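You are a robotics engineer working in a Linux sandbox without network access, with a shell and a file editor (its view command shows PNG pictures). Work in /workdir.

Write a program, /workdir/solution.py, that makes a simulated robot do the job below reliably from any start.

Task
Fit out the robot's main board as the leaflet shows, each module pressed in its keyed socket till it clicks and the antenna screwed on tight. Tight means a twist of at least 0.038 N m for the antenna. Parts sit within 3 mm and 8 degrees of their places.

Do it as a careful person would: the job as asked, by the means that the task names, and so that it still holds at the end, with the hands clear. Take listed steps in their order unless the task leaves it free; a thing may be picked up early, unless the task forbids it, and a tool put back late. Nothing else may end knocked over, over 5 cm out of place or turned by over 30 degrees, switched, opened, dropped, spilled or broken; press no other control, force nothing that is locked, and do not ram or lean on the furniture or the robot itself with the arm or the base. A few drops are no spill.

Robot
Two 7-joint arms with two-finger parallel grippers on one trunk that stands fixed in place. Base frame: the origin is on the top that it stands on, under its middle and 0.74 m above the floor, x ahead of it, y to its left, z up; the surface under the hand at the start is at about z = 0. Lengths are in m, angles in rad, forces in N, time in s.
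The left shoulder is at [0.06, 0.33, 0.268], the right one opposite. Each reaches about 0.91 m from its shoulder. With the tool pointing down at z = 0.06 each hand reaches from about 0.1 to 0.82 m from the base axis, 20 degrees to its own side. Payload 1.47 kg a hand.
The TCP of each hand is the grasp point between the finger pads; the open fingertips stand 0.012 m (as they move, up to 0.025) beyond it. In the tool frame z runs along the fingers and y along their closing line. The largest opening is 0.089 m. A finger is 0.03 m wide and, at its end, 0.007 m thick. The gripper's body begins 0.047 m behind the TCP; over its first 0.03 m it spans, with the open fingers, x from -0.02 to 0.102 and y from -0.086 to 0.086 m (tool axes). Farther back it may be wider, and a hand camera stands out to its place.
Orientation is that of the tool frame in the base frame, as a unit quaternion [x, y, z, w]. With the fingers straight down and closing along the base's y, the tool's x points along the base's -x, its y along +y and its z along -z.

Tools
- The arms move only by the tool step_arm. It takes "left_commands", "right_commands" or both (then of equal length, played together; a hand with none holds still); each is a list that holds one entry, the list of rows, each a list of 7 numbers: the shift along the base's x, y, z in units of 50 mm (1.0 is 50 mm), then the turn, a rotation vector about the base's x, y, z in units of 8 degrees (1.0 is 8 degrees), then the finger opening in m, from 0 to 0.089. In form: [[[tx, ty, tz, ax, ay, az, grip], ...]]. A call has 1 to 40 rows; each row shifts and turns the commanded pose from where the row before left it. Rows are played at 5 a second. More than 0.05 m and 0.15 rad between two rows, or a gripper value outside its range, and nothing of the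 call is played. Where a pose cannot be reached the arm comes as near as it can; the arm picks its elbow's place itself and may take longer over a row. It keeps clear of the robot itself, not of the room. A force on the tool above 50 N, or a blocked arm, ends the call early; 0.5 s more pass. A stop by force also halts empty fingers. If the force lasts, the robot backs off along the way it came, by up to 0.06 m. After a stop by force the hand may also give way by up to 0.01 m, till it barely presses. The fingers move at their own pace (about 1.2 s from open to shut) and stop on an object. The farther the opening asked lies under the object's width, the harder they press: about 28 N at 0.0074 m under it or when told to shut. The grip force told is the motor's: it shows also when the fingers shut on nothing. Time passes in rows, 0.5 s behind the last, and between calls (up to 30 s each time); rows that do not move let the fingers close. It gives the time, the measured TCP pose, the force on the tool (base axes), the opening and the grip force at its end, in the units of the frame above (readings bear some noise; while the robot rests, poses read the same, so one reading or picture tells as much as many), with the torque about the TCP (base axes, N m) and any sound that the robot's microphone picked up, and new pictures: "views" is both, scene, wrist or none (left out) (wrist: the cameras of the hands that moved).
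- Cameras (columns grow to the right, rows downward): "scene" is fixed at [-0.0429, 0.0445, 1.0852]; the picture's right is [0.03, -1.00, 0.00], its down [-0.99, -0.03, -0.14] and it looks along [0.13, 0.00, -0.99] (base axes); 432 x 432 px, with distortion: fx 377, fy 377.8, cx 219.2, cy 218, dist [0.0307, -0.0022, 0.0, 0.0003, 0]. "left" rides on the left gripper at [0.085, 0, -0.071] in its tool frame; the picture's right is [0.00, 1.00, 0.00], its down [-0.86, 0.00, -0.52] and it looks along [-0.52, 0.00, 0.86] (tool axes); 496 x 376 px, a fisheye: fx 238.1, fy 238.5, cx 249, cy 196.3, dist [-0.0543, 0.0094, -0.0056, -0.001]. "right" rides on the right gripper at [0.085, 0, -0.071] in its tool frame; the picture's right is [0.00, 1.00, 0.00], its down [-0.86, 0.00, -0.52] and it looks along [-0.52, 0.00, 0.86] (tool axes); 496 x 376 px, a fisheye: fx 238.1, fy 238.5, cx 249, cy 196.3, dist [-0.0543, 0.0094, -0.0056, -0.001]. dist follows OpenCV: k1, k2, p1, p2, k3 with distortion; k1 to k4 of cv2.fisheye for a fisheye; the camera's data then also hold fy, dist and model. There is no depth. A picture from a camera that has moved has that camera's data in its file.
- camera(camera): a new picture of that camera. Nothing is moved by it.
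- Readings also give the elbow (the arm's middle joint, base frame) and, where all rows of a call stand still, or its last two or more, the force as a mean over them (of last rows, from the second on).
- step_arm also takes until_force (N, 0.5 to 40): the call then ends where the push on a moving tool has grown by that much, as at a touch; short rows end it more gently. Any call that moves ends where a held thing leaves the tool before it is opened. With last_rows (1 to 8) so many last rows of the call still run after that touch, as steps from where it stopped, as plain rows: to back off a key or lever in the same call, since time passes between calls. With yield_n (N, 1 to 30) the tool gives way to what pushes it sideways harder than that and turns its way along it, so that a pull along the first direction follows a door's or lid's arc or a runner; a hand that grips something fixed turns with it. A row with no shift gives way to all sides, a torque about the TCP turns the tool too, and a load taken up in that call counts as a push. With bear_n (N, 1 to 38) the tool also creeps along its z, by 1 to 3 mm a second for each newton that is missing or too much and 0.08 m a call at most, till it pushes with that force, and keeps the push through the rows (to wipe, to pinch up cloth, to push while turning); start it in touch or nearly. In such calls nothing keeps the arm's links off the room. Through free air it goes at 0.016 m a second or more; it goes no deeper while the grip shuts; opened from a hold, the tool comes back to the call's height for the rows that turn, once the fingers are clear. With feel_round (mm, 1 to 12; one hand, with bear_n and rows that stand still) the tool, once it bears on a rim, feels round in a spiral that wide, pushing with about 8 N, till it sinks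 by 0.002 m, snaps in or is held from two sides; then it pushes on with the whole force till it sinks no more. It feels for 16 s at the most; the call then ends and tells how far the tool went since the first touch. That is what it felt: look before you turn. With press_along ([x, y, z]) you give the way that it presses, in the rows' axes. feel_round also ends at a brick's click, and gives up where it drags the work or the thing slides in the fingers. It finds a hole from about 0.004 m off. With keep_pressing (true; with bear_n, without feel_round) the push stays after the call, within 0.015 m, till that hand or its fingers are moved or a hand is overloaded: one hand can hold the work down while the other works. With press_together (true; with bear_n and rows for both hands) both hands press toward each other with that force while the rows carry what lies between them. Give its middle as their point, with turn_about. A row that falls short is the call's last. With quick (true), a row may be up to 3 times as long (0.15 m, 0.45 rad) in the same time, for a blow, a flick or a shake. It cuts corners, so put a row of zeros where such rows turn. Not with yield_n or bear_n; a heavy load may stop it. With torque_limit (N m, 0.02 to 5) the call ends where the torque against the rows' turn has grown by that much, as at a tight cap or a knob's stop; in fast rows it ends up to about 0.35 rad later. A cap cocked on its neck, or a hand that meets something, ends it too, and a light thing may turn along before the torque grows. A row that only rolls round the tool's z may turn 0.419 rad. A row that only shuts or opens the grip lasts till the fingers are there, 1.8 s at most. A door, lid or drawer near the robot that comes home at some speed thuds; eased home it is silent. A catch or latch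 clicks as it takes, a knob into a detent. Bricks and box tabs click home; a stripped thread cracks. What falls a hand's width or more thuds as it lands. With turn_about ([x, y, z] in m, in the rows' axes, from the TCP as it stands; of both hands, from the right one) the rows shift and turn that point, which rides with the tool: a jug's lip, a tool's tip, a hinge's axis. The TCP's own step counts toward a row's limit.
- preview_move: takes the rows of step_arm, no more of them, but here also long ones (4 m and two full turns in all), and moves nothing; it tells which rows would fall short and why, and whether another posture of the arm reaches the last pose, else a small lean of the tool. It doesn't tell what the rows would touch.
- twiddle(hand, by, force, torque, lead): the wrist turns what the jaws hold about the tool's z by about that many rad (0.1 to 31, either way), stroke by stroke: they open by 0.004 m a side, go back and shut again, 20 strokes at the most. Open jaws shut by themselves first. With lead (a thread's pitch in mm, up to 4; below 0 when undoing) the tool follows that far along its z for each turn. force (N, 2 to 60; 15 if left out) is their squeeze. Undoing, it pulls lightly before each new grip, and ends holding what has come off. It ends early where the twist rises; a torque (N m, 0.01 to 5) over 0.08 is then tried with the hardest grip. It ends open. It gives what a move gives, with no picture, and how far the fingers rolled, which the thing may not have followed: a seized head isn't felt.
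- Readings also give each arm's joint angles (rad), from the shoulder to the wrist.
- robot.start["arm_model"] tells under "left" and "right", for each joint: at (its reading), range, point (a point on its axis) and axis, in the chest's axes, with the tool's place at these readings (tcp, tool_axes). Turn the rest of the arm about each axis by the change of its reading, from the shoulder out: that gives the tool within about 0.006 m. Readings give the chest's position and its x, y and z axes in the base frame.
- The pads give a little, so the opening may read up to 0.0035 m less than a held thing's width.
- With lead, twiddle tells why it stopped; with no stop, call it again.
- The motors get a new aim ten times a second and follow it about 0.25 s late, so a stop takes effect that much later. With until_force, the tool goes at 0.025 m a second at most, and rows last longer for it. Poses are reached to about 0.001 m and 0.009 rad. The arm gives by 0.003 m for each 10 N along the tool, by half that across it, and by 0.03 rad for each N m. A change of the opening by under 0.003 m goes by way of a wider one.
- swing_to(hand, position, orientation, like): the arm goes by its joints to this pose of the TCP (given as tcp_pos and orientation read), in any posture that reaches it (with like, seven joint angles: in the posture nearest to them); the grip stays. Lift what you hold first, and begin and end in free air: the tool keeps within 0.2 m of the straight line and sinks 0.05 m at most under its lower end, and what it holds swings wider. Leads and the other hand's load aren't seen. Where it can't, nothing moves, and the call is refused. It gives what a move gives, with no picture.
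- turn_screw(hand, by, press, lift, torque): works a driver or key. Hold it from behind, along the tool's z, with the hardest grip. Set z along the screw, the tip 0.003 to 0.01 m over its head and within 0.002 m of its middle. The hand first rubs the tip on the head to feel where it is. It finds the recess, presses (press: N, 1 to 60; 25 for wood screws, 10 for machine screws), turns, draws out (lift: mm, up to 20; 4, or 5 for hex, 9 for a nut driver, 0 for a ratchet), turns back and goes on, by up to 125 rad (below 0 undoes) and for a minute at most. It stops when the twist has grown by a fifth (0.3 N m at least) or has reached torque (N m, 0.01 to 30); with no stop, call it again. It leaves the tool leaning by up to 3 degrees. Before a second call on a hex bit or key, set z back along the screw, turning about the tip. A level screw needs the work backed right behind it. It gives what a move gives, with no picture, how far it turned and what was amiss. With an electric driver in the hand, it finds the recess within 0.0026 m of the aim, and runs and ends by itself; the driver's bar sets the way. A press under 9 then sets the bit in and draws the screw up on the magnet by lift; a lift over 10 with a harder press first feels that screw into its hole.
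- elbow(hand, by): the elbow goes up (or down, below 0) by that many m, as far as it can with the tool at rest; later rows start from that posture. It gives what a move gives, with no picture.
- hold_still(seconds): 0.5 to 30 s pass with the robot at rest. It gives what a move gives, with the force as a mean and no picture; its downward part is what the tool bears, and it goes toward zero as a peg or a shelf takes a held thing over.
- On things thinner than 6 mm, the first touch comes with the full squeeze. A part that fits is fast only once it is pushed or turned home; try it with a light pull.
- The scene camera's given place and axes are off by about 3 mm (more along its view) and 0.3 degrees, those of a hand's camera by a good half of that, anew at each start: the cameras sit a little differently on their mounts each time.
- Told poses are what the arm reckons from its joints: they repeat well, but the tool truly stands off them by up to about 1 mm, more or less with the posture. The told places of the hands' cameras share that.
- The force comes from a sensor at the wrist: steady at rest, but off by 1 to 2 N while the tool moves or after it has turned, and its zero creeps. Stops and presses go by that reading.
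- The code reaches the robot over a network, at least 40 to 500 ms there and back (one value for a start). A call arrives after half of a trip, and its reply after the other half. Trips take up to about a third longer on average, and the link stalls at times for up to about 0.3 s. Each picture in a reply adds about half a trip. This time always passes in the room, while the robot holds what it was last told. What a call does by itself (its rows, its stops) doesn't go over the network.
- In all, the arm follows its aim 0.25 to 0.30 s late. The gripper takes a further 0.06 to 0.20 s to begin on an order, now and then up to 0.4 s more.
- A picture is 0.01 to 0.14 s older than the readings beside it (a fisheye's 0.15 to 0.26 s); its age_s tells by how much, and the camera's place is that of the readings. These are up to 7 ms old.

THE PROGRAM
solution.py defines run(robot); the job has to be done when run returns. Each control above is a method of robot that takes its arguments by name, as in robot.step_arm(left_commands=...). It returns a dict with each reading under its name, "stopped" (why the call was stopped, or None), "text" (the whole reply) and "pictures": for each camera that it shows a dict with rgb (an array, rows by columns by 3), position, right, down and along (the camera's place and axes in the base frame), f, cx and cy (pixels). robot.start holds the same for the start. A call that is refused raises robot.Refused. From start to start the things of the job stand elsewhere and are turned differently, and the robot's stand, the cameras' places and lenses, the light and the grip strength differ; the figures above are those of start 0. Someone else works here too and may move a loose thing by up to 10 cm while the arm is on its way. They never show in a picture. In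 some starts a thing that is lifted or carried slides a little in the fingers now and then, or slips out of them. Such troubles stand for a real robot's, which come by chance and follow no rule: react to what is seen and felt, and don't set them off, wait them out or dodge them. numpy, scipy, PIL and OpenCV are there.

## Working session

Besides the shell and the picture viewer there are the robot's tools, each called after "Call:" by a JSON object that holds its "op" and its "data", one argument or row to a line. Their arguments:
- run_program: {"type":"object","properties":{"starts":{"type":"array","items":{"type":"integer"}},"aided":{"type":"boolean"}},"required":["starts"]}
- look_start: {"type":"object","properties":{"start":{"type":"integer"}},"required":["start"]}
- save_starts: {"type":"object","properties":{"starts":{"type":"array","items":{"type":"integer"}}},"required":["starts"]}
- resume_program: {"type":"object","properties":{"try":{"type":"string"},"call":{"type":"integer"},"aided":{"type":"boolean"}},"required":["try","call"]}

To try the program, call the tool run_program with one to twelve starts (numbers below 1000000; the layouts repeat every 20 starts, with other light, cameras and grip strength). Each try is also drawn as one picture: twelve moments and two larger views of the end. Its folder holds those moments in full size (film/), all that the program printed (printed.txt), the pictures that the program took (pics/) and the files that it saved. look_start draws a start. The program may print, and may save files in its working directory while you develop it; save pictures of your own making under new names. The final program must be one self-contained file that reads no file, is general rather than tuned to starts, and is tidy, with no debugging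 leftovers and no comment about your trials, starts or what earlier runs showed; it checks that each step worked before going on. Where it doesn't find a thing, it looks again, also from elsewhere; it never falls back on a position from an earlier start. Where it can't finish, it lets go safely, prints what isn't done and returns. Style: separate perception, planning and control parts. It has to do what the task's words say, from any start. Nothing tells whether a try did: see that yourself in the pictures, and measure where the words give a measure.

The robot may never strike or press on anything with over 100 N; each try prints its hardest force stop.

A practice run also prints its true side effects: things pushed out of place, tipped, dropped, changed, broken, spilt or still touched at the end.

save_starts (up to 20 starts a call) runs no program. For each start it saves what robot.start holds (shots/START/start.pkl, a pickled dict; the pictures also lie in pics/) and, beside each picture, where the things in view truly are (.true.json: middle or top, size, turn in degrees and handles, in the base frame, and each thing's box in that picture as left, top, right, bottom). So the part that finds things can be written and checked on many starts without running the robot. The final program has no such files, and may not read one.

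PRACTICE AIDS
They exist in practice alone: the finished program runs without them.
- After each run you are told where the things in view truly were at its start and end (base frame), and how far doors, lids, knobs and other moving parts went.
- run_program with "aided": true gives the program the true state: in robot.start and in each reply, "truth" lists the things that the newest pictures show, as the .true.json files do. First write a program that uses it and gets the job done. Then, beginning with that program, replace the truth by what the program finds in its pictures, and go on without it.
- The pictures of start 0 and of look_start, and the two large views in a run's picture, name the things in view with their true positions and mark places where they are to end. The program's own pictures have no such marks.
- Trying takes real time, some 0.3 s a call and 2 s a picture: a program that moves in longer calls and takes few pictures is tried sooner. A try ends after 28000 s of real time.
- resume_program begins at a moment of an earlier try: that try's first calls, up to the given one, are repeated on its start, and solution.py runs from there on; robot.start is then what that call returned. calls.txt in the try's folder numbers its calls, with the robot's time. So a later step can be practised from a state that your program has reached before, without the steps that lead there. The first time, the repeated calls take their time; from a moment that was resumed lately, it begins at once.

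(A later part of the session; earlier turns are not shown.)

```bash
cd /workdir; cat src/34_finding.py src/36_tracking.py src/50_motion_planning.py
```

```text
# ======================================================================================
# Perception: finding the things
# ======================================================================================

MAP_STEP = 4 * MM
MAP = np.stack(np.meshgrid(np.arange(-0.16, 0.8, MAP_STEP), np.arange(-0.8, 0.8, MAP_STEP), 0, indexing='ij'), -1)[:, :, 0]
LEVEL = dict(shift=(0.02, 0.02, 0.3 * MM), turn=(0.1 * DEG, 0.1 * DEG, 10 * DEG))


def mount_error(view):
    """How far the camera truly sits from its told place, in the tool frame, judged by the fingers."""
    (plates, _), cover = view.hand
    sighting = Sighting(view, [cover], view.tool.p, 0.06)
    places = [view.tool(shift) for shift in itertools.product(np.arange(-6, 6.1, 1.5) * MM, repeat=3)]
    scores = rough_scores(plates, 3 * MM, [sighting], np.array([view.tool.R] * len(places)),
                          places + view.tool.R @ plates.middle)
    pose = Pose(view.tool.R, places[np.argmax(scores)])
    pose = refine(plates, pose, [sighting], Belief(view.tool, (4 * MM,) * 3, (0.1 * DEG,) * 3))
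    return (view.tool.p - pose.p - sighting.shift) @ view.tool.R


def votes(sightings, pictures, height):
    """Lay one value per pixel of each sighting on the map, at a height, and average over them."""
    total, weight = 0.0, 0.0
    for sighting, picture in zip(sightings, pictures):
        columns, rows, distance = sighting.view.project(MAP + height * Z)
        pixels = sighting.pixels(columns, rows)
        seen = (distance < sighting.depth.take(pixels) + 0.02) / distance ** 2
        total, weight = total + seen * picture.take(pixels), weight + seen
    return total / (weight + 1.0)


def blurred(values, radius):
    return cv2.GaussianBlur(values, (0, 0), radius / MAP_STEP)


def peaks(values, apart, count):
    """The places of the highest summits on the map, with their heights."""
    cells = np.flatnonzero(values == ndimage.maximum_filter(values, round(2 * apart / MAP_STEP) + 1))
    cells = cells[np.argsort(-values.take(cells))[:count]]
    return list(zip(MAP.reshape(-1, 3)[cells], values.take(cells)))


def find_table(world, views):
    """The table top: the outline round all the mat that has been seen, a little inside its edge."""
    sightings = [Sighting(view, [(world.robot_shape, Pose())] + view.hand) for view in views]
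    mat = blurred(votes(sightings, [colour_odds()[sighting.cells, MAT] > 0.5 for sighting in sightings], 0), 0.008)
    patches, _ = ndimage.label(ndimage.binary_erosion(mat > 0.7, iterations=2))
    points = MAP[patches == 1 + np.argmax(np.bincount(patches.ravel(), minlength=2)[1:])]
    points = np.vstack([points, world.table.corners] if world.table else [points])[:, :2] / MM
    outline = cv2.approxPolyDP(points[ConvexHull(points).vertices].astype(np.float32), 8, True)[:, 0]
    return Shape([Prism(outline[ConvexHull(outline).vertices], -10, 0, MAT)])


def find_bench(world, views):
    """The bench's pose, or None where the views do not show it well."""
    sightings = [Sighting(view, world.things() + view.hand) for view in views]
    green = votes(sightings, [colour_odds()[sighting.cells, BOARD] for sighting in sightings], 0.026)
    seeds = [Pose.flat(*place[:2], yaw * DEG) for place, _ in peaks(blurred(np.maximum(green, 0), 0.04), 0.1, 3)
             for yaw in range(0, 180, 15)]
    pose = search(PLATES, 20 * MM, sightings, seeds, (0.012, 0.012, 0), (0, 0, 5 * DEG), keep=1, rounds=5)[0]
    poses = [refine(BENCH, guess, sightings, Belief(guess, **LEVEL)) for guess in (pose, pose @ Pose.flat(0, 0, math.pi))]
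    fit = max((Fit(pose, *evidence(BENCH, pose, sightings)) for pose in poses), key=lambda fit: fit.gain)
    trace('bench', fit.quality, fit.area) #DEV
    return fit.pose if fit.area > 20000 and fit.quality > 1 else None


def find_leaflet(world, views):
    """The leaflet's pose, or None. It stands on the mat, somewhere ahead, and faces the robot."""
    sightings = [Sighting(view, world.things() + view.hand) for view in views]
    seeds = [Pose.flat(x, y, math.atan2(y, x) + (yaw - 90) * DEG) for x in np.arange(0.2, 0.8, 0.08)
             for y in np.arange(-0.5, 0.51, 0.1) for yaw in (-30, 0, 30)]
    pose = search(LEAFLET_ON_MAT, 35 * MM, sightings, seeds, (0.03, 0.03, 0), (0, 0, 10 * DEG), keep=1)[0]
    pose = refine(LEAFLET, pose, sightings, Belief(pose, **LEVEL), spans=(12, 9, 6, 4, 3))
    fit = Fit(pose, *evidence(LEAFLET_ON_MAT, pose, sightings))
    trace('leaflet', fit.quality, fit.area) #DEV
    return pose if fit.area > 20000 and fit.quality > 0.8 else None


def settled(world, kind, pose, without):
    """The pose, lowered or raised onto what bears it; on the open mat, also laid as it would rest."""
    points = pose(kind.body.groups[0][0])
    gaps = Obstacles(world.supports() + world.part_blocks(without)).distances(points).min(axis=1)
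    down = min(kind.rests, key=lambda rest: pose.R[2] @ rest)
    if gaps[1:].min() > 2 * MM and angle_between(pose.R @ down, -Z) < 8 * DEG:
        pose = pose.turned(swing(pose.R @ down, -Z), pose(kind.shape.middle))
        gaps = pose(kind.hull)[:, 2]
    return pose.shifted(-Z * (gaps.min() - np.clip(gaps.min(), -MM, MM)))


def sightings_of(world, kind, spot, views, without=()):
    things = world.things(without)
    return [Sighting(view, things + view.hand, spot, kind.shape.reach + 0.022) for view in views]


def fit_part(world, kind, spot, views, without=(), guess=None):
    """The best fit of a part near a spot, and its lead over the best fit that is turned otherwise."""
    sightings = sightings_of(world, kind, spot, views, without)

    def fitted(start):
        pose = settled(world, kind, refine(kind.shape, start, sightings), without)
        return Fit(pose, *evidence(kind.shape, pose, sightings))

    lift = Z * world.height_at(spot)
    seeds = [kind.resting(down, *spot[:2], yaw * DEG).shifted(lift) for down in kind.rests for yaw in range(0, 360, 30)]
    rough = search(kind.shape, round(kind.shape.reach / 4.2, 4), sightings, seeds, (5 * MM,) * 3, (12 * DEG,) * 3, keep=3)
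    fits = [fitted(pose) for pose in rough + ([guess] if guess else [])]
    best = max(fits, key=lambda fit: fit.gain)
    if best.quality > 1.5:
        fits += [fitted(best.pose @ turn) for turn in kind.lookalikes]
        best = max(fits, key=lambda fit: fit.gain)
    return best, best.gain - max([fit.gain for fit in fits if not kind.same_way(fit.pose, best.pose)] + [0])


def views_of(spot, views, count, things=()):
    """The nearest views in which a spot shows."""
    points, found = spot + 0.012 * OUTLOOKS[::16], []
    for view in views:
        local = view.camera.inverse(points)
        columns, rows, distance = view.lens.project(*local.T)
        shows = (np.minimum(columns, rows) > 0) & (rows < view.lens.size[0]) & (columns < view.lens.size[1])
        shows &= local[:, 2] > distance * math.cos(FIELD_OF_VIEW)
        shows &= distance < render(view.camera, unit(local), [*things, *view.hand])[0] + 0.03
        if shows.mean() > 0.8:
            found.append((distance[0], view))
    return [view for _, view in sorted(found, key=lambda pair: pair[0])[:count]]


def find_parts(world, views):
    """Add to the world those missing parts that the views show. Returns the spots that it cannot explain."""
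    if not views or not world.missing():
        return []
    things = world.things()
    sightings = [Sighting(view, things + view.hand) for view in views]
    maps, leads = {}, []
    for kind in world.missing():
        marked = [np.clip(colour_odds()[:, kind.marks].max(axis=1)[s.cells] - s.expected, 0, 5) * (s.colour < PAPER)
                  for s in sightings]
        maps[kind] = np.max([blurred(votes(sightings, marked, height), 0.005) for height in (0.008, 0.024)], axis=0)
    for spot, strength in peaks(np.max(list(maps.values()), axis=0), 0.012, 30):
        spot = spot + Z * 0.016
        if strength < 0.6 or not world.missing():
            break
        if Obstacles(world.furniture() + world.part_blocks()).distances(spot).min() < 0.006:
            continue
        cell, near = tuple(np.rint((spot - MAP[0, 0]) / MAP_STEP).astype(int)[:2]), views_of(spot, views, 4, things)
        fits = [(fit_part(world, kind, spot, near)[0], kind) for kind in world.missing()
                if maps[kind][cell] > 0.4 * strength and len(near) > 1]
        fit, kind = max(fits, key=lambda pair: pair[0].gain, default=(None, None))
        trace('   spot', spot[:2], round(strength, 2), [(k.name[:3], int(f.gain), round(f.quality, 1)) for f, k in fits]) #DEV
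        if fit and fit.quality > 2.2:
            world.parts.append(Part(kind, fit.pose))
        else:
            leads.append(spot)
    return leads
# ======================================================================================
# Perception: keeping track of things that have been found
# ======================================================================================

def agreement(world, part, view, without=()):
    """How well a view bears out a part's pose, or None where it shows too little of that place."""
    sightings = sightings_of(world, part.kind, part.middle, [view], [part, *without])
    gain, area = evidence(part.kind.shape, part.pose, sightings)
    return gain / area if area > 250 else None


def as_seen(shape, pose, sightings, belief=None):
    """The fit of a shape near a pose, placed as the last view has it: each arm is a little off."""
    pose = refine(shape, pose, sightings, belief)
    return Fit(pose.shifted(sightings[-1].shift), *evidence(shape, pose, sightings))


def track_part(world, part, view):
    """A resting part's pose as a new view has it."""
    sightings = sightings_of(world, part.kind, part.middle, part.views[-2:] + [view], [part])
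    fit = as_seen(part.kind.shape, part.pose, sightings, Belief(part.pose, (2 * MM,) * 3, (0.3 * DEG, 0.3 * DEG, DEG)))
    return settled(world, part.kind, fit.pose, [part])


def track_bench(world, views, spot, reach):
    """The bench's pose near a spot, as the last view has it."""
    sightings = [Sighting(view, world.things([BENCH]) + view.hand, spot, reach) for view in views]
    belief = Belief(world.bench, (1.5 * MM, 1.5 * MM, 0.5 * MM), (0.03 * DEG, 0.03 * DEG, 0.15 * DEG))
    return as_seen(BENCH, world.bench, sightings, belief).pose


def track_held(world, part, view, grip):
    """The fit of a part between the fingers: about where it was, unless it has clearly slid on the pads."""
    shape, axes = part.kind.shape, view.tool.R
    sightings = sightings_of(world, part.kind, part.middle, [view], [part])
    twist = (1.5 if grip.round else 0.2) * DEG

    def fitted(pose, shift, turn):
        return as_seen(shape, pose, sightings, Belief(pose, (shift, 0.3 * MM, shift), (twist, turn, twist), axes))

    firm = fitted(part.pose, 0.3 * MM, 0.2 * DEG)
    seeds = [part.pose.turned(axes[:, 1] * angle * DEG, view.tool(fingertip(view.opening) * Z - 0.008 * Z))
             for angle in range(-40, 41, 10)]
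    rough = search(shape, round(shape.reach / 6, 4), sightings, seeds, (3 * MM, 0, 3 * MM), (0, 6 * DEG, 0),
                   keep=2, rounds=6, axes=axes)
    slid = max((fitted(pose, 3 * MM, 6 * DEG) for pose in [firm.pose] + rough), key=lambda fit: fit.gain)
    trace('held', 'firm %.0f slid %.0f area %d' % (firm.gain, slid.gain, firm.area), offset(part.pose, firm.pose, shape, axes), offset(part.pose, slid.pose, shape, axes)) #DEV
    return slid if slid.gain > firm.gain + 0.04 * abs(firm.gain) + 150 else firm
# ======================================================================================
# Planning: postures, routes and camera places
# ======================================================================================

ROW_SHIFT, ROW_TURN = 0.045, 0.14
JOINT_MARGIN = np.array([0.15, 0.1, 0.15, 0.06, 0.2, 0.1, 0.2])
STRAIGHT_WRIST, STRAIGHT_ELBOW = 0.2, 0.75
TRAVEL_GAP = 0.02


class Kinematics:
    """One arm's joints, as robot.start describes them."""

    def __init__(self, model, chest):
        self.zero = np.array(model['at'])
        self.range = np.array(model['range'])
        self.points = chest(np.array(model['point']))
        self.axes = unit(np.array(model['axis']) @ chest.R.T)
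        u, _, vt = np.linalg.svd(np.array(model['tool_axes']).T)
        self.tool = chest @ Pose(u @ vt, model['tcp'])
        self.foot = self.points[0] * (1, 1, 0)
        upper_arm = self.forward(np.array([0, 0.5, 0, 2, 0, 1, 0]))[1][2] - self.points[0]
        self.heading = math.atan2(upper_arm[1], upper_arm[0])
        self.outward = math.copysign(65 * DEG, self.foot[1])
        self.parking_place = self.foot + rotation(Z * self.outward) @ X * 0.42 + 0.33 * Z
        self.parked_blocks = self.blocks(self.posture(Pose(tool_rotation(self.outward + math.pi), self.parking_place)))

    def forward(self, joints):
        """The tool's pose, and a point on each joint's axis with that axis."""
        R, shift, points, axes = np.eye(3), np.zeros(3), np.empty((7, 3)), np.empty((7, 3))
        for i, (point, axis, angle) in enumerate(zip(self.points, self.axes, joints - self.zero)):
            points[i], axes[i] = R @ point + shift, R @ axis
            R = R @ rotation(axis * angle)
            shift = points[i] - R @ point
        return Pose(R, shift) @ self.tool, points, axes

    def azimuth(self, point):
        return math.atan2(point[1] - self.foot[1], point[0] - self.foot[0])

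    def radius(self, points):
        return np.linalg.norm((points - self.foot)[..., :2], axis=-1)

    def solve(self, joints, goal, free=slice(None), rounds=6):
        """The joints nearest to the given ones that reach the goal, or None."""
        joints = joints.copy()
        for _ in range(rounds):
            tool, points, axes = self.forward(joints)
            error = np.r_[goal.p - tool.p, rotation_vector(goal.R @ tool.R.T)]
            if np.abs(error).max() < 5e-4:
                return joints
            jacobian = np.vstack([np.cross(axes, tool.p - points).T, axes.T])[:, free]
            step = jacobian.T @ np.linalg.solve(jacobian @ jacobian.T + 1e-5 * np.eye(6), error)
            joints[free] += step / max(1.0, np.abs(step).max() / 0.4)
        return None

    def ease(self, joints):
        """How far the joints keep from their limits and from straightness: under 0 is too near."""
        room = np.minimum(joints - self.range[:, 0], self.range[:, 1] - joints) / JOINT_MARGIN
        return min(room.min(), joints[5] / STRAIGHT_WRIST, 1 + (joints[3] - STRAIGHT_ELBOW) / 0.3) - 1

    def posture(self, tool):
        """The elbow-up joints for a tool pose, or None where the arm cannot take it with ease."""
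        wrist = tool(-0.247 * Z)
        if not 0.17 < self.radius(wrist) < 0.78:
            return None
        joints = np.array([(self.azimuth(wrist) - self.heading) * self.axes[0, 2], 0.2, 0, 2.1, 0, 0.85, 0])
        guess, _, axes = self.forward(joints)
        joints[6] = wrap(yaw_and_lean(tool.R)[0] - yaw_and_lean(guess.R)[0]) * np.sign(axes[6, 2])
        joints = self.solve(joints, tool, free=[0, 1, 3, 4, 5, 6], rounds=14)
        if joints is None:
            return None
        joints[6] = wrap(joints[6])
        return joints if self.ease(joints) > 0 else None

    def strain(self, tool, obstacles):
        """A cost for holding the tool there; infinite where the arm cannot, or its forearm is not clear."""
        joints = self.posture(tool)
        if joints is None or self.forearm(joints).clearance(obstacles) < 0.015:
            return math.inf
        return 0.4 * max(0.0, 2 - self.ease(joints))

    def follow(self, joints, poses):
        """The joints at each pose of a path, moved as little as can be, as the robot does."""
        trail, least = [], min(-0.6, self.ease(joints) - 0.1)
        for pose in poses:
            moved = self.solve(joints, pose)
            if moved is None or np.abs(moved - joints).max() > 0.7 or self.ease(moved) < least:
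                return None
            joints = moved
            trail.append(joints)
        return trail

    def forearm(self, joints):
        points = self.forward(joints)[1]
        wrist, elbow = points[5], points[3]
        return Body([(wrist, 0.075), (np.linspace(wrist, elbow, 6), 0.06)])

    def blocks(self, joints):
        """The whole arm, as an obstacle to the other one."""
        tool, points, _ = self.forward(joints)
        shoulder, elbow, wrist = points[0], points[3], points[5]
        return [Block.rod(shoulder - 0.07 * Z, shoulder + 0.07 * Z, 0.115), Block.rod(shoulder, elbow, 0.11),
                Block.rod(elbow, wrist, 0.1), Block.rod(tool(-0.32 * Z), tool(0.03 * Z), 0.115)]

    def parking_pose(self, tool):
        """Out to the arm's own side, with the wrist rolled about as it is now."""
        roll = wrap(yaw_and_lean(tool.R)[0] - self.azimuth(tool.p) - math.pi)
        return Pose(tool_rotation(np.clip(roll, -2, 2) + self.outward + math.pi), self.parking_place)

    def line(self, start, goal, joints=None, shift=ROW_SHIFT):
        """Poses along a straight move. The tool turns the way that keeps the last joint in range."""
        (yaw, lean), (goal_yaw, goal_lean) = yaw_and_lean(start.R), yaw_and_lean(goal.R)
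        turn = wrap(goal_yaw - yaw)
        final = None if joints is None else self.posture(goal)
        if final is not None:
            sense = np.sign(self.forward(joints)[2][6, 2])
            wanted = (final[6] - joints[6]) * sense + self.azimuth(goal.p) - self.azimuth(start.p)
            turn += 2 * math.pi * round((wanted - turn) / (2 * math.pi))
        count = math.ceil(max(1, norm(goal.p - start.p) / shift, (abs(turn) + norm(goal_lean - lean)) / ROW_TURN))
        return [Pose(tool_rotation(yaw + t * turn, lean + t * (goal_lean - lean)), start.p + t * (goal.p - start.p))
                for t in np.arange(1, count + 1) / count]


def via_points(kinematics, start, goal, exits, entries):
    """Ways to get from one tool pose to another, the simplest first."""
    yield []
    for out, into in sorted(itertools.product(exits, entries), key=lambda ends: exits.index(ends[0]) + entries.index(ends[1])):
        heights = sorted({max(out.p[2], into.p[2], height) for height in (0, 0.11, 0.15, 0.22, 0.33)})
        lifted = [[pose.shifted(Z * (height - pose.p[2])) for pose in (out, into)] for height in heights]
        for first, last in lifted:
            yield [out, first, last, into]
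        for first, last in lifted[-3:]:
            upright = [Pose(tool_rotation(yaw_and_lean(pose.R)[0]), pose.p) for pose in (first, last)]
            yield [out, first, *upright, last, into]
            halfway = (kinematics.azimuth(start.p) + kinematics.azimuth(goal.p)) / 2
            for radius, aside in ((0.4, 0), (0.3, 0), (0.4, 0.5), (0.4, -0.5), (0.5, 0)):
                place = kinematics.foot + rotation(Z * (halfway + aside)) @ X * radius + Z * first.p[2]
                yield [out, first, *(Pose(pose.R, place) for pose in upright), last, into]


def doorsteps(pose, clear, body, obstacles):
    """Poses near an end of a route from which to go up: the end itself, and those with more room."""
    ways = [-pose.R[:, 2], *OUTLOOKS[(OUTLOOKS[:, 2] > 0.1) & (OUTLOOKS[:, 2] < 0.9)][::2]]
    steps = [pose.shifted(0.08 * way) for way in ways if all(clear(pose.shifted(t * way)) for t in (0.08, 0.04, 0.02, 0.01))]
    roomiest = sorted(steps, key=lambda step: -min(body.clearance(obstacles, step.shifted(z * Z), 0.07) for z in (0, 0.1)))
    return [pose] + steps[:1] + [step for step in roomiest[:1] if step is not steps[0]]


def plan_routes(kinematics, joints, start, goal, body, obstacles, then=()):
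    """Yield clear routes, each a list of straight legs of poses, from which the arm can go on through `then`."""
    ends = [(pose.p, body.clearance(obstacles, pose) - 1.5 * MM) for pose in (start, goal)]
    least = min(0.005, kinematics.forearm(joints).clearance(obstacles) - 0.005)

    def clear(pose):
        gaps = [gap + 0.12 * max(0.0, norm(pose.p - end) - 0.025) for end, gap in ends]
        return body.clears(obstacles, pose, min(TRAVEL_GAP, *gaps))

    plain = via_points(kinematics, start, goal, [start], [goal])
    devious = (vias for _ in [0] for vias in via_points(
        kinematics, start, goal, *(doorsteps(pose, clear, body, obstacles) for pose in (start, goal))))
    for vias in itertools.chain(itertools.islice(plain, 6), devious):
        legs, here, now = [], start, joints
        for there in vias + [goal]:
            if norm(there.p - here.p) < 0.2 * MM and here.angle_to(there) < 0.1 * DEG:
                continue
            poses = kinematics.line(here, there, now)
            between = (a.shifted((b.p - a.p) * t) for a, b in zip([here] + poses, poses) for t in (0.25, 0.5, 0.75))
            trail = kinematics.follow(now, poses) if all(map(clear, itertools.chain(poses, between))) else None
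            if trail is None or any(kinematics.forearm(q).clearance(obstacles) < least for q in trail):
                break
            legs.append(poses)
            here, now = there, trail[-1]
        else:
            if kinematics.follow(now, then) is not None:
                yield legs


@functools.lru_cache(maxsize=None)
def camera_places():
    """Ways to face a target: the tool's yaw and rotation, the direction to the camera, a cost."""
    rays = unit([(right, down, 1) for right in (-0.7, -0.35, 0, 0.35, 0.7) for down in (-0.6, -0.4, -0.2)])
    places = []
    for yaw, pitch in itertools.product(np.arange(0, 360, 30) * DEG, np.array([0, -20, 20, -35]) * DEG):
        R = tool_rotation(yaw, rotation(Z * yaw) @ Y * pitch)
        places += [(yaw, R, -R @ CAMERA_MOUNT.R @ ray, abs(pitch) + abs(ray[0])) for ray in rays]
    return [np.array(column) for column in zip(*[place for place in places if place[2][2] > math.cos(55 * DEG)])]


def plan_views(kinematics, tool, body, target, distance, cameras, obstacles, screens):
    """Yield (cost, tool pose) for seeing a target from another side than the cameras so far did."""
    yaws, rotations, sides, costs = (np.concatenate([column] * 3) for column in camera_places())
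    farther = np.repeat([1, 1.3, 1.7], len(yaws) // 3)
    places = target + sides * (distance * farther)[:, None] - rotations @ CAMERA_MOUNT.p
    offsets = places - kinematics.foot
    rolls = wrap(yaws - np.arctan2(offsets[:, 1], offsets[:, 0]) + math.pi)
    turns = np.abs(rolls - wrap(yaw_and_lean(tool.R)[0] - kinematics.azimuth(tool.p) + math.pi))
    if len(cameras):
        novelty = np.arccos(np.minimum((sides @ unit(np.array(cameras) - target).T).max(axis=1), 1))
        costs = costs + 5 * np.maximum(0, 1 - novelty / (55 * DEG))
    else:
        costs = costs + 4 * np.maximum(0, 0.85 - sides[:, 2])
    wrists = kinematics.radius(places - 0.247 * rotations[:, :, 2])
    costs = costs + 3 * (farther - 1) + 0.5 * turns + np.linalg.norm(places - tool.p, axis=1)
    costs = costs + 12 * np.maximum(0, np.abs(wrists - 0.45) - 0.17)
    possible = (obstacles.distances(places).min(axis=0) > 0.03) & (np.abs(rolls) < 2.85) & (np.abs(wrists - 0.47) < 0.27)
    for i in np.flatnonzero(possible)[np.argsort(costs[possible])]:
        pose = Pose(rotations[i], places[i])
        sight = target + np.arange(0.018, distance * farther[i], 0.004)[:, None] * sides[i]
        if (body.clears(obstacles, pose, TRAVEL_GAP) and screens.distances(sight).min() > 0.004
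                and kinematics.strain(pose, obstacles) < 0.7):
            yield costs[i], pose
```

```bash
cd /workdir; cat src/55_grasp_planning.py src/70_arm.py src/75_rig.py
```

```text
# ======================================================================================
# Planning: how to take hold of a part, and where to bring it
# ======================================================================================

LEAST_GAP, AMPLE_GAP = 1 * MM, 6 * MM
LEAST_BITE = 3.2 * MM
FINGER_PLAYS = (7 * MM, 4.5 * MM, 2.5 * MM)
STEEPEST, STEEPEST_SEATING = 61 * DEG, 36 * DEG
MOST_MOVES = 4


@dataclass(eq=False)
class Grasp:
    """The tool's pose in a part's frame, and the faces that it squeezes."""
    tool: Pose
    grip: Grip


@dataclass(eq=False)
class Access:
    """Where the hand takes or leaves a part, how wide it opens there, and its straight way out."""
    tool: Pose
    opening: float
    way_out: np.ndarray

    @property
    def outside(self):
        return self.tool.shifted(self.way_out)


@dataclass(eq=False)
class Pick:
    arm: Kinematics
    grasp: Grasp
    access: Access
    moves: int


@dataclass(eq=False)
class Drop:
    """Where a held part is to go: into a seat, or else onto the mat."""
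    pose: Pose
    access: Access
    seat: int | None = None


def cheapest_first(candidates, complete, slack=0.0):
    """Yield (cost, result) by rising cost. Candidates are (cost so far, item); `complete` gives the rest."""
    done = []
    for count, (bound, item) in enumerate(sorted(candidates, key=lambda candidate: candidate[0])):
        while done and done[0][0] <= bound + slack:
            yield heapq.heappop(done)[::2]
        extra, result = complete(item)
        if extra < math.inf:
            heapq.heappush(done, (bound + extra, count, result))
    yield from (entry[::2] for entry in sorted(done))


def cheapest(options):
    return next(options, (math.inf, None))


def gap_cost(gap):
    return 1.2 * MM / np.clip(gap, 0.1 * MM, AMPLE_GAP) - 0.2


def tilt_of(tool):
    return angle_between(tool.R[:, 2], -Z)


def tool_turns(grip):
    """The tool's rotations in the part's frame that close along the grip's axis."""
    closing, a, b = np.roll(rotation(Z * grip.turn), -grip.axis, axis=1).T
    for angle, y in itertools.product(np.arange(0, 360, 5) * DEG, (closing, -closing)):
        z = math.cos(angle) * a + math.sin(angle) * b
        yield np.array([np.cross(y, z), y, z]).T


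def holds(grip, R, poses, seating):
    """(cost, place of the TCP) for a tool turned by R, with its fingertips above z = 0 in all poses."""
    x, y, z = (grip.face @ R).T
    tips, middles = (grid.ravel() for grid in np.meshgrid(z.min() + np.arange(4, 24, 1.25) * MM,
                                                          x.mean() + np.arange(-20, 21, 2) * MM))
    inward = np.minimum(PAD_HALF_WIDTH - np.abs(x - middles[:, None]), tips[:, None] - z)
    bite, touching = inward.max(axis=1), inward > 0
    share = touching / np.maximum(touching.sum(axis=1, keepdims=True), 1)
    centre = share @ grip.face
    span = np.sqrt(np.maximum(share @ (grip.face ** 2).sum(axis=1) - (centre ** 2).sum(axis=1), 0))
    fingertips = np.c_[middles, np.full(len(tips), y[0]), tips] @ R.T
    sweep = np.array([PAD_HALF_WIDTH, grip.width / 2 + 7 * MM, 0])
    gaps = np.array([pose(fingertips)[:, 2] - np.abs(pose.R[2] @ R) @ sweep for pose in poses])
    costs = (8 * MM / np.clip(bite, MM, 14 * MM) + 3 * MM / np.clip(span, MM, 7 * MM) + gap_cost(gaps).sum(axis=0)
             + np.abs(centre @ R[:, 0] - middles) / (40 * MM) + seating * np.linalg.norm(centre[:, :2], axis=1) / (5 * MM))
    usable = (bite > LEAST_BITE * (1 + seating / 2)) & (gaps.min(axis=0) > LEAST_GAP)
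    return zip(costs[usable], (fingertips - R[:, 2] * fingertip(grip.width))[usable])


def plan_access(kind, pose, grasp, obstacles):
    """The best way for the hand in to a part at a pose, and out with it: (cost, Access)."""
    tool, width = pose @ grasp.tool, grasp.grip.width
    gap = hand_body(width).clearance(obstacles, tool, AMPLE_GAP, LEAST_GAP)
    if gap < LEAST_GAP:
        return math.inf, None
    tips = tool([(x, 0, fingertip(width)) for x in (-PAD_HALF_WIDTH, PAD_HALF_WIDTH)])
    rubbing = min(kind.body.clearance(obstacles, pose), MM) - 1.5 * MM

    def complete(choice):
        play, way = choice
        length = max(0.02, (pose(kind.hull) @ way).max() - (tips @ way).min() + 0.008)
        open_gap, body = gap, hand_body(width + 2 * play)
        for shift in np.linspace(0, length, 4)[:, None] * way:
            open_gap = body.clearance(obstacles, tool.shifted(shift), open_gap, LEAST_GAP)
            if open_gap < LEAST_GAP or not kind.body.clears(obstacles, pose.shifted(shift / 2), rubbing):
                return math.inf, None
        return gap_cost(open_gap), Access(tool, width + 2 * play, length * way)

    ways = [(0.0, unit(Z - tool.R[:, 1] * tool.R[2, 1]))] + [(0.2, -tool.R[:, 2])] * (tilt_of(tool) > 12 * DEG)
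    return cheapest(cheapest_first([(cost + 2.5 * MM / play - 0.35, (play, way))
                                    for play in FINGER_PLAYS for cost, way in ways], complete))


def squeezed(grasp):
    """The grasp as it ends up once the pads have shut: the part is centred and lies flat on them."""
    grip, part = grasp.grip, grasp.tool.inverse
    centre, axis = part(grip.face.mean(axis=0)), part.R @ rotation(Z * grip.turn)[:, grip.axis]
    return Grasp(part.turned(swing(axis, Y * np.sign(axis[1])), centre).shifted(-Y * centre[1]).inverse, grip)


class Planner:
    """Plans the handling of one part. A move is one pick and one drop; the last drop seats it."""

    def __init__(self, world, part, at_hand=None):
        self.world, self.part, self.kind, self.at_hand = world, part, part.kind, at_hand
        self.obstacles = {arm: world.obstacles(arm, [part]) for arm in world.arms}
        self.own_blocks = Obstacles(part.kind.blocks)
        self.effort = 0

    def rests_for(self, moves):
        """How the part may be put down if it is to be seated within that many moves, this one included."""
        highest = {2: 1 * DEG, 3: 105 * DEG}.get(moves, math.pi)
        return [down for down in self.kind.firm_rests if angle_between(down, -Z) <= highest]

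    def picks(self, pose, moves, tries=6):
        """Yield picks of the part at a pose after which it can be seated in so many moves, best first."""
        goals = ([Pose(p=-Z * (PLUG_LENGTH if self.kind is not ANTENNA else MM))] if moves == 1
                 else [self.kind.resting(down, 0, 0, 0) for down in self.rests_for(moves)])
        candidates = []
        for grip in self.kind.grips:
            for R, goal in itertools.product(tool_turns(grip), goals if grip.seats or moves > 1 else []):
                tilts = np.arccos(np.clip([-pose.R[2] @ R[:, 2], -goal.R[2] @ R[:, 2]], -1, 1))
                if tilts[0] < STEEPEST and tilts[1] < (STEEPEST_SEATING - 5 * DEG if moves == 1 else STEEPEST):
                    cost = 0.8 * (tilts ** 2).sum() + (moves == 1) * 5 * tilts[1] + 0.3 * (not grip.seats)
                    candidates += [(cost + 0.3 * (arm is not self.at_hand), (arm, grip, R, goal)) for arm in self.world.arms]
        options = cheapest_first(candidates, lambda choice: self.best_hold(pose, moves, *choice), slack=1.6)
        for _, pick in itertools.islice(options, tries):
            if next(self.drops(pick.arm, pick.grasp, moves), None):
                yield pick

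    def best_hold(self, pose, moves, arm, grip, R, goal):
        """With the tool turned by R in the part's frame: (cost, Pick)."""
        obstacles, middle = self.obstacles[arm], Grasp(Pose(R, grip.face.mean(axis=0) - 0.025 * R[:, 2]), grip)
        strain = arm.strain(pose @ middle.tool, obstacles) if self.effort < 40000 else math.inf
        if moves == 1 and strain < math.inf:
            strain += min(arm.strain(seat @ middle.tool, obstacles) for _, seat in self.seats())
        self.effort += 5
        if strain == math.inf:
            return math.inf, None
        floor = Obstacles([TABLE_BLOCK.placed(goal.inverse)])

        def complete(place):
            self.effort += 1
            grasp, hand = Grasp(Pose(R, place), grip), hand_body(grip.width)
            cost, access = plan_access(self.kind, pose, grasp, obstacles)
            if not (access and hand.clears(floor, grasp.tool, LEAST_GAP) and hand.clears(self.own_blocks, grasp.tool, -MM)):
                return math.inf, None
            return max(0.0, cost - gap_cost(hand.clearance(Obstacles([TABLE_BLOCK]), access.tool))), Pick(arm, grasp, access, moves)

        cost, pick = cheapest(cheapest_first(holds(grip, R, (pose, goal), moves == 1), complete, slack=0.15))
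        return cost + strain, pick

    def seats(self):
        return [(seat, self.world.seat_pose(self.kind, seat) @ twin)
                for seat in self.world.free_seats(self.kind) for twin in self.kind.twins]

    def drop_at(self, arm, grasp, pose, seat=None):
        """(cost, Drop) for bringing the held part to a pose."""
        self.effort += 5
        obstacles, tool = self.obstacles[arm], pose @ grasp.tool
        strain = arm.strain(tool, obstacles)
        cost, access = plan_access(self.kind, pose, grasp, obstacles) if strain < math.inf else (math.inf, None)
        if not access:
            return math.inf, None
        return cost + max(strain, arm.strain(access.outside, obstacles)), Drop(pose, access, seat)

    def drops(self, arm, grasp, moves, tries=6):
        """Yield drops of the held part after which it can be seated in time, best first. 0 moves: any drop."""
        if moves == 1:
            if grasp.grip.seats and tilt_of(grasp.tool) < STEEPEST_SEATING:
                options = cheapest_first([(0.0, choice) for choice in self.seats()],
                                         lambda choice: self.drop_at(arm, grasp, choice[1], choice[0]))
                yield from (drop for _, drop in options)
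            return
        candidates, table = [], Obstacles([TABLE_BLOCK])
        for down in self.rests_for(moves):
            tool = self.kind.resting(down, 0, 0, 0) @ grasp.tool
            if tilt_of(tool) < STEEPEST + 5 * DEG and hand_body(grasp.grip.width).clears(table, tool, LEAST_GAP):
                candidates += [(cost + angle_between(down, -Z) + tilt_of(tool), (down, *spot[:2], yaw * DEG))
                               for cost, spot in self.spots(arm, moves == 2) for yaw in range(0, 360, 30)]
        options = cheapest_first(candidates, lambda choice: self.drop_at(arm, grasp, self.kind.resting(*choice)), slack=0.5)
        for _, drop in itertools.islice(options, tries):
            if not moves or next(self.picks(drop.pose, moves - 1, tries=2), None):
                yield drop

    @functools.lru_cache(maxsize=8)
    def spots(self, arm, for_seating):
        """(cost, place) of roomy spots on the mat, within easy reach of this arm and of one that can seat the part."""
        places, top = MAP[::5, ::5].reshape(-1, 3) + 0.005 * Z, self.world.table.prisms[0]
        inside = (top.offsets[:-2] - places @ top.normals[:-2].T).min(axis=1)
        room = np.minimum(Obstacles(self.world.blocks([self.part])[1:]).distances(places).min(axis=0), inside - 0.03)
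        stretch = {other: np.maximum(0, np.abs(other.radius(places) - 0.45) - 0.1) / 0.12 for other in self.world.arms}
        seaters = [other for other in self.world.arms if not for_seating
                   or any(abs(other.radius(seat.p) - 0.46) < 0.25 for _, seat in self.seats())]
        worst = np.maximum(stretch[arm], np.min([stretch[other] for other in seaters or [arm]], axis=0))
        headroom = Obstacles(self.world.furniture()).distances(places + 0.08 * Z).min(axis=0)
        costs = (0.1 / np.clip(room, 0.001, 0.09) + 0.3 / np.clip(headroom, 0.001, 0.2) + 1.5 * worst ** 2
                 + np.linalg.norm(places - self.part.middle, axis=1))
        usable, chosen = (room > self.kind.shape.reach + 0.012) & (worst < 1.3), []
        while usable.any() and len(chosen) < 8:
            best = np.flatnonzero(usable)[np.argmin(costs[usable])]
            chosen.append((costs[best], places[best]))
            usable &= np.linalg.norm(places - places[best], axis=1) > 0.06
        return chosen

    def plans(self, move_counts):
        """Yield ways to begin, trying each count of moves in turn."""
        for moves in move_counts:
            self.effort = 0
            yield from self.picks(self.part.pose, moves, tries=12 if moves == 1 else 5)


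def plan_screwing(world, antenna):
    """Yield (arm, grasp, access) for holding the antenna's nut from straight above, best first."""
    grip, options = ANTENNA.grips[0], []
    for arm, yaw in itertools.product(world.arms, np.arange(0, 360, 30) * DEG):
        obstacles = world.obstacles(arm, [antenna])
        tool = Pose(tool_rotation(yaw), antenna.pose.p + Z * (4 * MM + fingertip(grip.width)))
        grasp = Grasp(antenna.pose.inverse @ tool, grip)
        cost = arm.strain(tool, obstacles) + abs(wrap(yaw - arm.azimuth(tool.p) - math.pi))
        if cost < math.inf and hand_body(grip.width + 0.01).clears(obstacles, tool, LEAST_GAP):
            options.append((cost, arm, grasp, Access(tool, grip.width + 0.012, 0.06 * Z)))
    for _, *option in sorted(options, key=lambda option: option[0]):
        yield option
# ======================================================================================
# Control: one arm
# ======================================================================================

class Setback(Exception):
    """A step did not work as planned; whoever asked for it may try another way."""


class GiveUp(Exception):
    """The job cannot be finished."""


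@dataclass
class Hold:
    """A part in the fingers. A `doubtful` one is to be put down and looked at anew."""
    part: Part
    grasp: Grasp
    doubtful: bool = False


def rows_along(start, poses, opening):
    return [[*((b.p - a.p) / 0.05), *(rotation_vector(b.R @ a.R.T) / (8 * DEG)), opening]
            for a, b in zip([start] + poses, poses)]


class Arm:
    """One arm: its state as last read, and its plain moves."""

    def __init__(self, robot, name):
        start = robot.start
        self.robot, self.name = robot, name
        self.kinematics = Kinematics(start['arm_model'][name],
                                     Pose(np.array(start['chest axes']).T, start['chest position']))
        self.opening = WIDEST_OPENING
        self.biases, self.mount_errors = [], []
        self.held = self.view = None
        self.read(start)

    def read(self, reply):
        """Take in a reply. The camera's place is steadier than the TCP reading, so it leads."""
        self.reply = reply
        self.joints = np.array(reply[f'{self.name}_joint angles'])
        self.width = reply[f'{self.name}_gripper_width']
        self.tool = Pose.from_reading(reply[f'{self.name}_tcp_pos'], reply[f'{self.name}_orientation'])
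        picture = reply.get('pictures', {}).get(self.name)
        if picture:
            if len(self.mount_errors) < 7 and self.width > WIDEST_OPENING - 2 * MM or not self.mount_errors:
                self.mount_errors.append(mount_error(View(picture, self.width)))
            self.view = View(picture, self.width, np.median(self.mount_errors, axis=0))
            self.biases.append(self.view.tool.p - self.tool.p)
            self.tool = self.view.tool
        else:
            self.tool = self.tool.shifted(np.mean(self.biases, axis=0))
        if self.held:
            self.held.part.pose = self.tool @ self.held.grasp.tool.inverse
        return reply

    @property
    def body(self):
        """The hand with what it holds, in the tool frame."""
        if self.held:
            return hand_body(self.width) + self.held.part.kind.body.placed(self.held.grasp.tool.inverse)
        return hand_body(self.opening)

    @property
    def empty(self):
        """Whether the fingers have shut farther than the held part would let them."""
        return self.width < max(self.held.grasp.grip.width - 6 * MM, 2.5 * MM)

    @property
    def parked(self):
        return norm(self.tool.p - self.kinematics.parking_place) < 0.01

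    @property
    def twist(self):
        """How far the joints have drifted from the plain, elbow-up posture."""
        posture = self.kinematics.posture(self.tool)
        return math.pi if posture is None else np.abs(self.joints - posture).max()

    def commands(self, rows):
        return {f'{self.name}_commands': [[[float(value) for value in row] for row in rows]]}

    def rest(self, count):
        return [[0] * 6 + [self.opening]] * count

    def step(self, rows, look=False, **options):
        reply = self.read(self.robot.step_arm(**self.commands(rows), views='wrist' if look else 'none', **options))
        self.check_hold()
        return reply

    def check_hold(self):
        if self.held and self.empty:
            raise Setback(f'the {self.held.part.kind.name} has slipped out of the fingers')

    def set_opening(self, opening):
        self.opening = opening
        self.step(self.rest(2))

    def look(self):
        self.step(self.rest(1), look=True)
        return self.view

    def can_follow(self, poses):
        """Ask the robot whether it reaches every pose of a path, clear of its own body."""
        stride = max(2, math.ceil(len(poses) / 39))
        rows = rows_along(self.tool, poses[::-stride][::-1], self.opening)
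        try:
            return 'fall short' not in self.robot.preview_move(**self.commands(rows))['text']
        except self.robot.Refused:
            return False

    def follow(self, legs, look=False):
        """Move along straight legs, resting at each corner; with `look`, end with a picture."""
        rows, here = self.rest(not self.held and abs(self.opening - self.width) > 4 * MM), self.tool
        for leg in legs:
            rows += rows_along(here, leg, self.opening) + self.rest(1)
            here = leg[-1]
        rows += self.rest(look or not rows)
        for first in range(0, len(rows), 40):
            reply = self.step(rows[first:first + 40], look and first + 40 >= len(rows))
            if reply['stopped'] or 'out of reach' in reply['text']:
                raise Setback(f"the {self.name} arm was stopped on its way ({reply['stopped'] or 'out of reach'})")

    def slide(self, shift, look=False):
        """A short straight move at an easy pace."""
        self.follow([self.kinematics.line(self.tool, self.tool.shifted(shift), shift=0.012)], look)

    def creep(self, stages, force, look=False):
        """Go through (pose, step length) stages, but stop at a touch. Returns whether there was one."""
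        poses = []
        for goal, shift in stages:
            poses += self.kinematics.line((poses or [self.tool])[-1], goal, shift=shift)
        rows = rows_along(self.tool, poses, self.opening) + self.rest(2 * look)
        return any(self.step(rows[first:first + 40], look and first + 40 >= len(rows), until_force=force)['stopped']
                   for first in range(0, len(rows), 40))

    def press(self, force, **options):
        """Push straight down with the tool at rest."""
        return self.step(self.rest(3), bear_n=force, press_along=[0, 0, -1], **options)

    def swing(self, goal, obstacles):
        """Go by the joints to the plain posture for a pose, if that way is clear. Returns whether it went."""
        posture, body = self.kinematics.posture(goal), self.body
        if posture is None or not all(
                body.clears(obstacles, self.kinematics.forward(joints)[0], TRAVEL_GAP - 3 * MM)
                and self.kinematics.forearm(joints).clears(obstacles, Pose(), 0.0)
                for joints in np.linspace(self.joints, posture, 25)):
            return False
        try:
            self.read(self.robot.swing_to(hand=self.name, position=(goal.p - np.mean(self.biases, axis=0)).tolist(),
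                                          orientation=goal.quaternion.tolist(), like=posture.tolist()))
        except self.robot.Refused:
            return False
        self.check_hold()
        return True
# ======================================================================================
# Control: moving about
# ======================================================================================

class Rig:
    """Both arms in the room. One works at a time, while the other waits aside."""

    def __init__(self, robot):
        self.arms = [Arm(robot, 'left'), Arm(robot, 'right')]
        self.world = World([arm.kinematics for arm in self.arms])

    def other(self, arm):
        return self.arms[arm is self.arms[0]]

    def arm_with(self, kinematics):
        return self.arms[self.world.arms.index(kinematics)]

    @property
    def at_hand(self):
        """The arm that is out at work, if there is one."""
        return next((arm for arm in self.arms if not arm.parked), None)

    def obstacles(self, arm):
        """What an arm has to keep clear of, with the other one as it stands."""
        other = self.other(arm)
        held = [arm.held.part] if arm.held else []
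        return Obstacles(self.world.blocks(held) + other.kinematics.blocks(other.joints))

    def route(self, arm, goal, then=()):
        """A clear route to the goal from which the arm can also go on through the poses `then`, or None."""
        routes = plan_routes(arm.kinematics, arm.joints, arm.tool, goal, arm.body, self.obstacles(arm), then)
        for legs in itertools.islice(routes, 2):
            poses = [pose for leg in legs for pose in leg] + list(then)
            if not poses or arm.can_follow(poses):
                return legs
        return None

    def untwist(self, arm):
        """The elbow drifts aside over many moves: bring it back up, where there is room for that."""
        for lift in (0.0, 0.07, 0.1):
            legs = self.route(arm, arm.tool.shifted(lift * Z))
            if legs:
                arm.follow(legs)
            upright = Pose(tool_rotation(yaw_and_lean(arm.tool.R)[0]), arm.tool.p)
            if any(arm.swing(goal, self.obstacles(arm)) for goal in (arm.tool, upright)):
                return
        parking = arm.kinematics.parking_pose(arm.tool)
        if not arm.swing(parking, self.obstacles(arm)):
            arm.read(arm.robot.elbow(hand=arm.name, by=0.3))

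    def go(self, arm, goal, look=False, then=()):
        if arm.twist > 0.7 and norm(goal.p - arm.tool.p) > 0.03:
            self.untwist(arm)
        legs = self.route(arm, goal, then)
        if legs is None and arm.twist > 0.2:
            self.untwist(arm)
            legs = self.route(arm, goal, then)
        if legs is not None:
            arm.follow(legs, look)
        trace('go', arm.name, goal.p, 'legs', legs and [len(leg) for leg in legs], 'twist %.2f' % arm.twist) #DEV
        return legs is not None

    def park(self, arm):
        """Send an arm aside. Returns whether it is there."""
        if not arm.parked:
            goal = arm.kinematics.parking_pose(arm.tool)
            if not self.go(arm, goal):
                arm.swing(goal, self.obstacles(arm))
        if arm.parked and arm.twist > 0.4:
            arm.swing(arm.tool, self.obstacles(arm))
        return arm.parked

    def travel(self, arm, goal, look=False, then=()):
        """Go to a tool pose by a clear route. Returns False if there is none."""
        self.park(self.other(arm))
        return self.go(arm, goal, look, then)

    def approach(self, arm, access):
        """Go to just outside of an access, and take a picture there. Returns False if there is no route."""
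        if not arm.held:
            if not hand_body(access.opening).clears(self.obstacles(arm), arm.tool, 4 * MM):
                self.travel(arm, arm.tool.shifted(0.06 * Z))
            arm.opening = access.opening
        return self.travel(arm, access.outside, look=True, then=arm.kinematics.line(access.outside, access.tool))

    def rise(self):
        """Lift both hands above the leaflet, wherever it stands."""
        for arm in self.arms:
            goal = arm.tool.shifted(Z * max(0.0, LEAFLET_HEIGHT + 0.05 - arm.tool.p[2]))
            arm.follow([arm.kinematics.line(arm.tool, goal)], look=True)

    def look_at(self, target, distance, earlier=(), part=None, arms=None):
        """Take a picture of a point, from another side than the earlier views. None if no arm can."""
        blocks = self.world.blocks([part]) if self.world.leaflet else self.world.robot_blocks()
        screens = Obstacles(itertools.compress(blocks, Obstacles(blocks).distances(target)[:, 0] > 0))
        options = []
        for arm in arms or self.arms:
            poses = plan_views(arm.kinematics, arm.tool, arm.body, target, distance,
                               [view.camera.p for view in earlier], self.world.obstacles(arm.kinematics), screens)
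            options += [(cost + 1.5 * arm.parked, pose, arm) for cost, pose in itertools.islice(poses, 4)]
        for _, pose, arm in sorted(options, key=lambda option: option[0]):
            if self.travel(arm, pose, look=True):
                return arm.view
        return None
```

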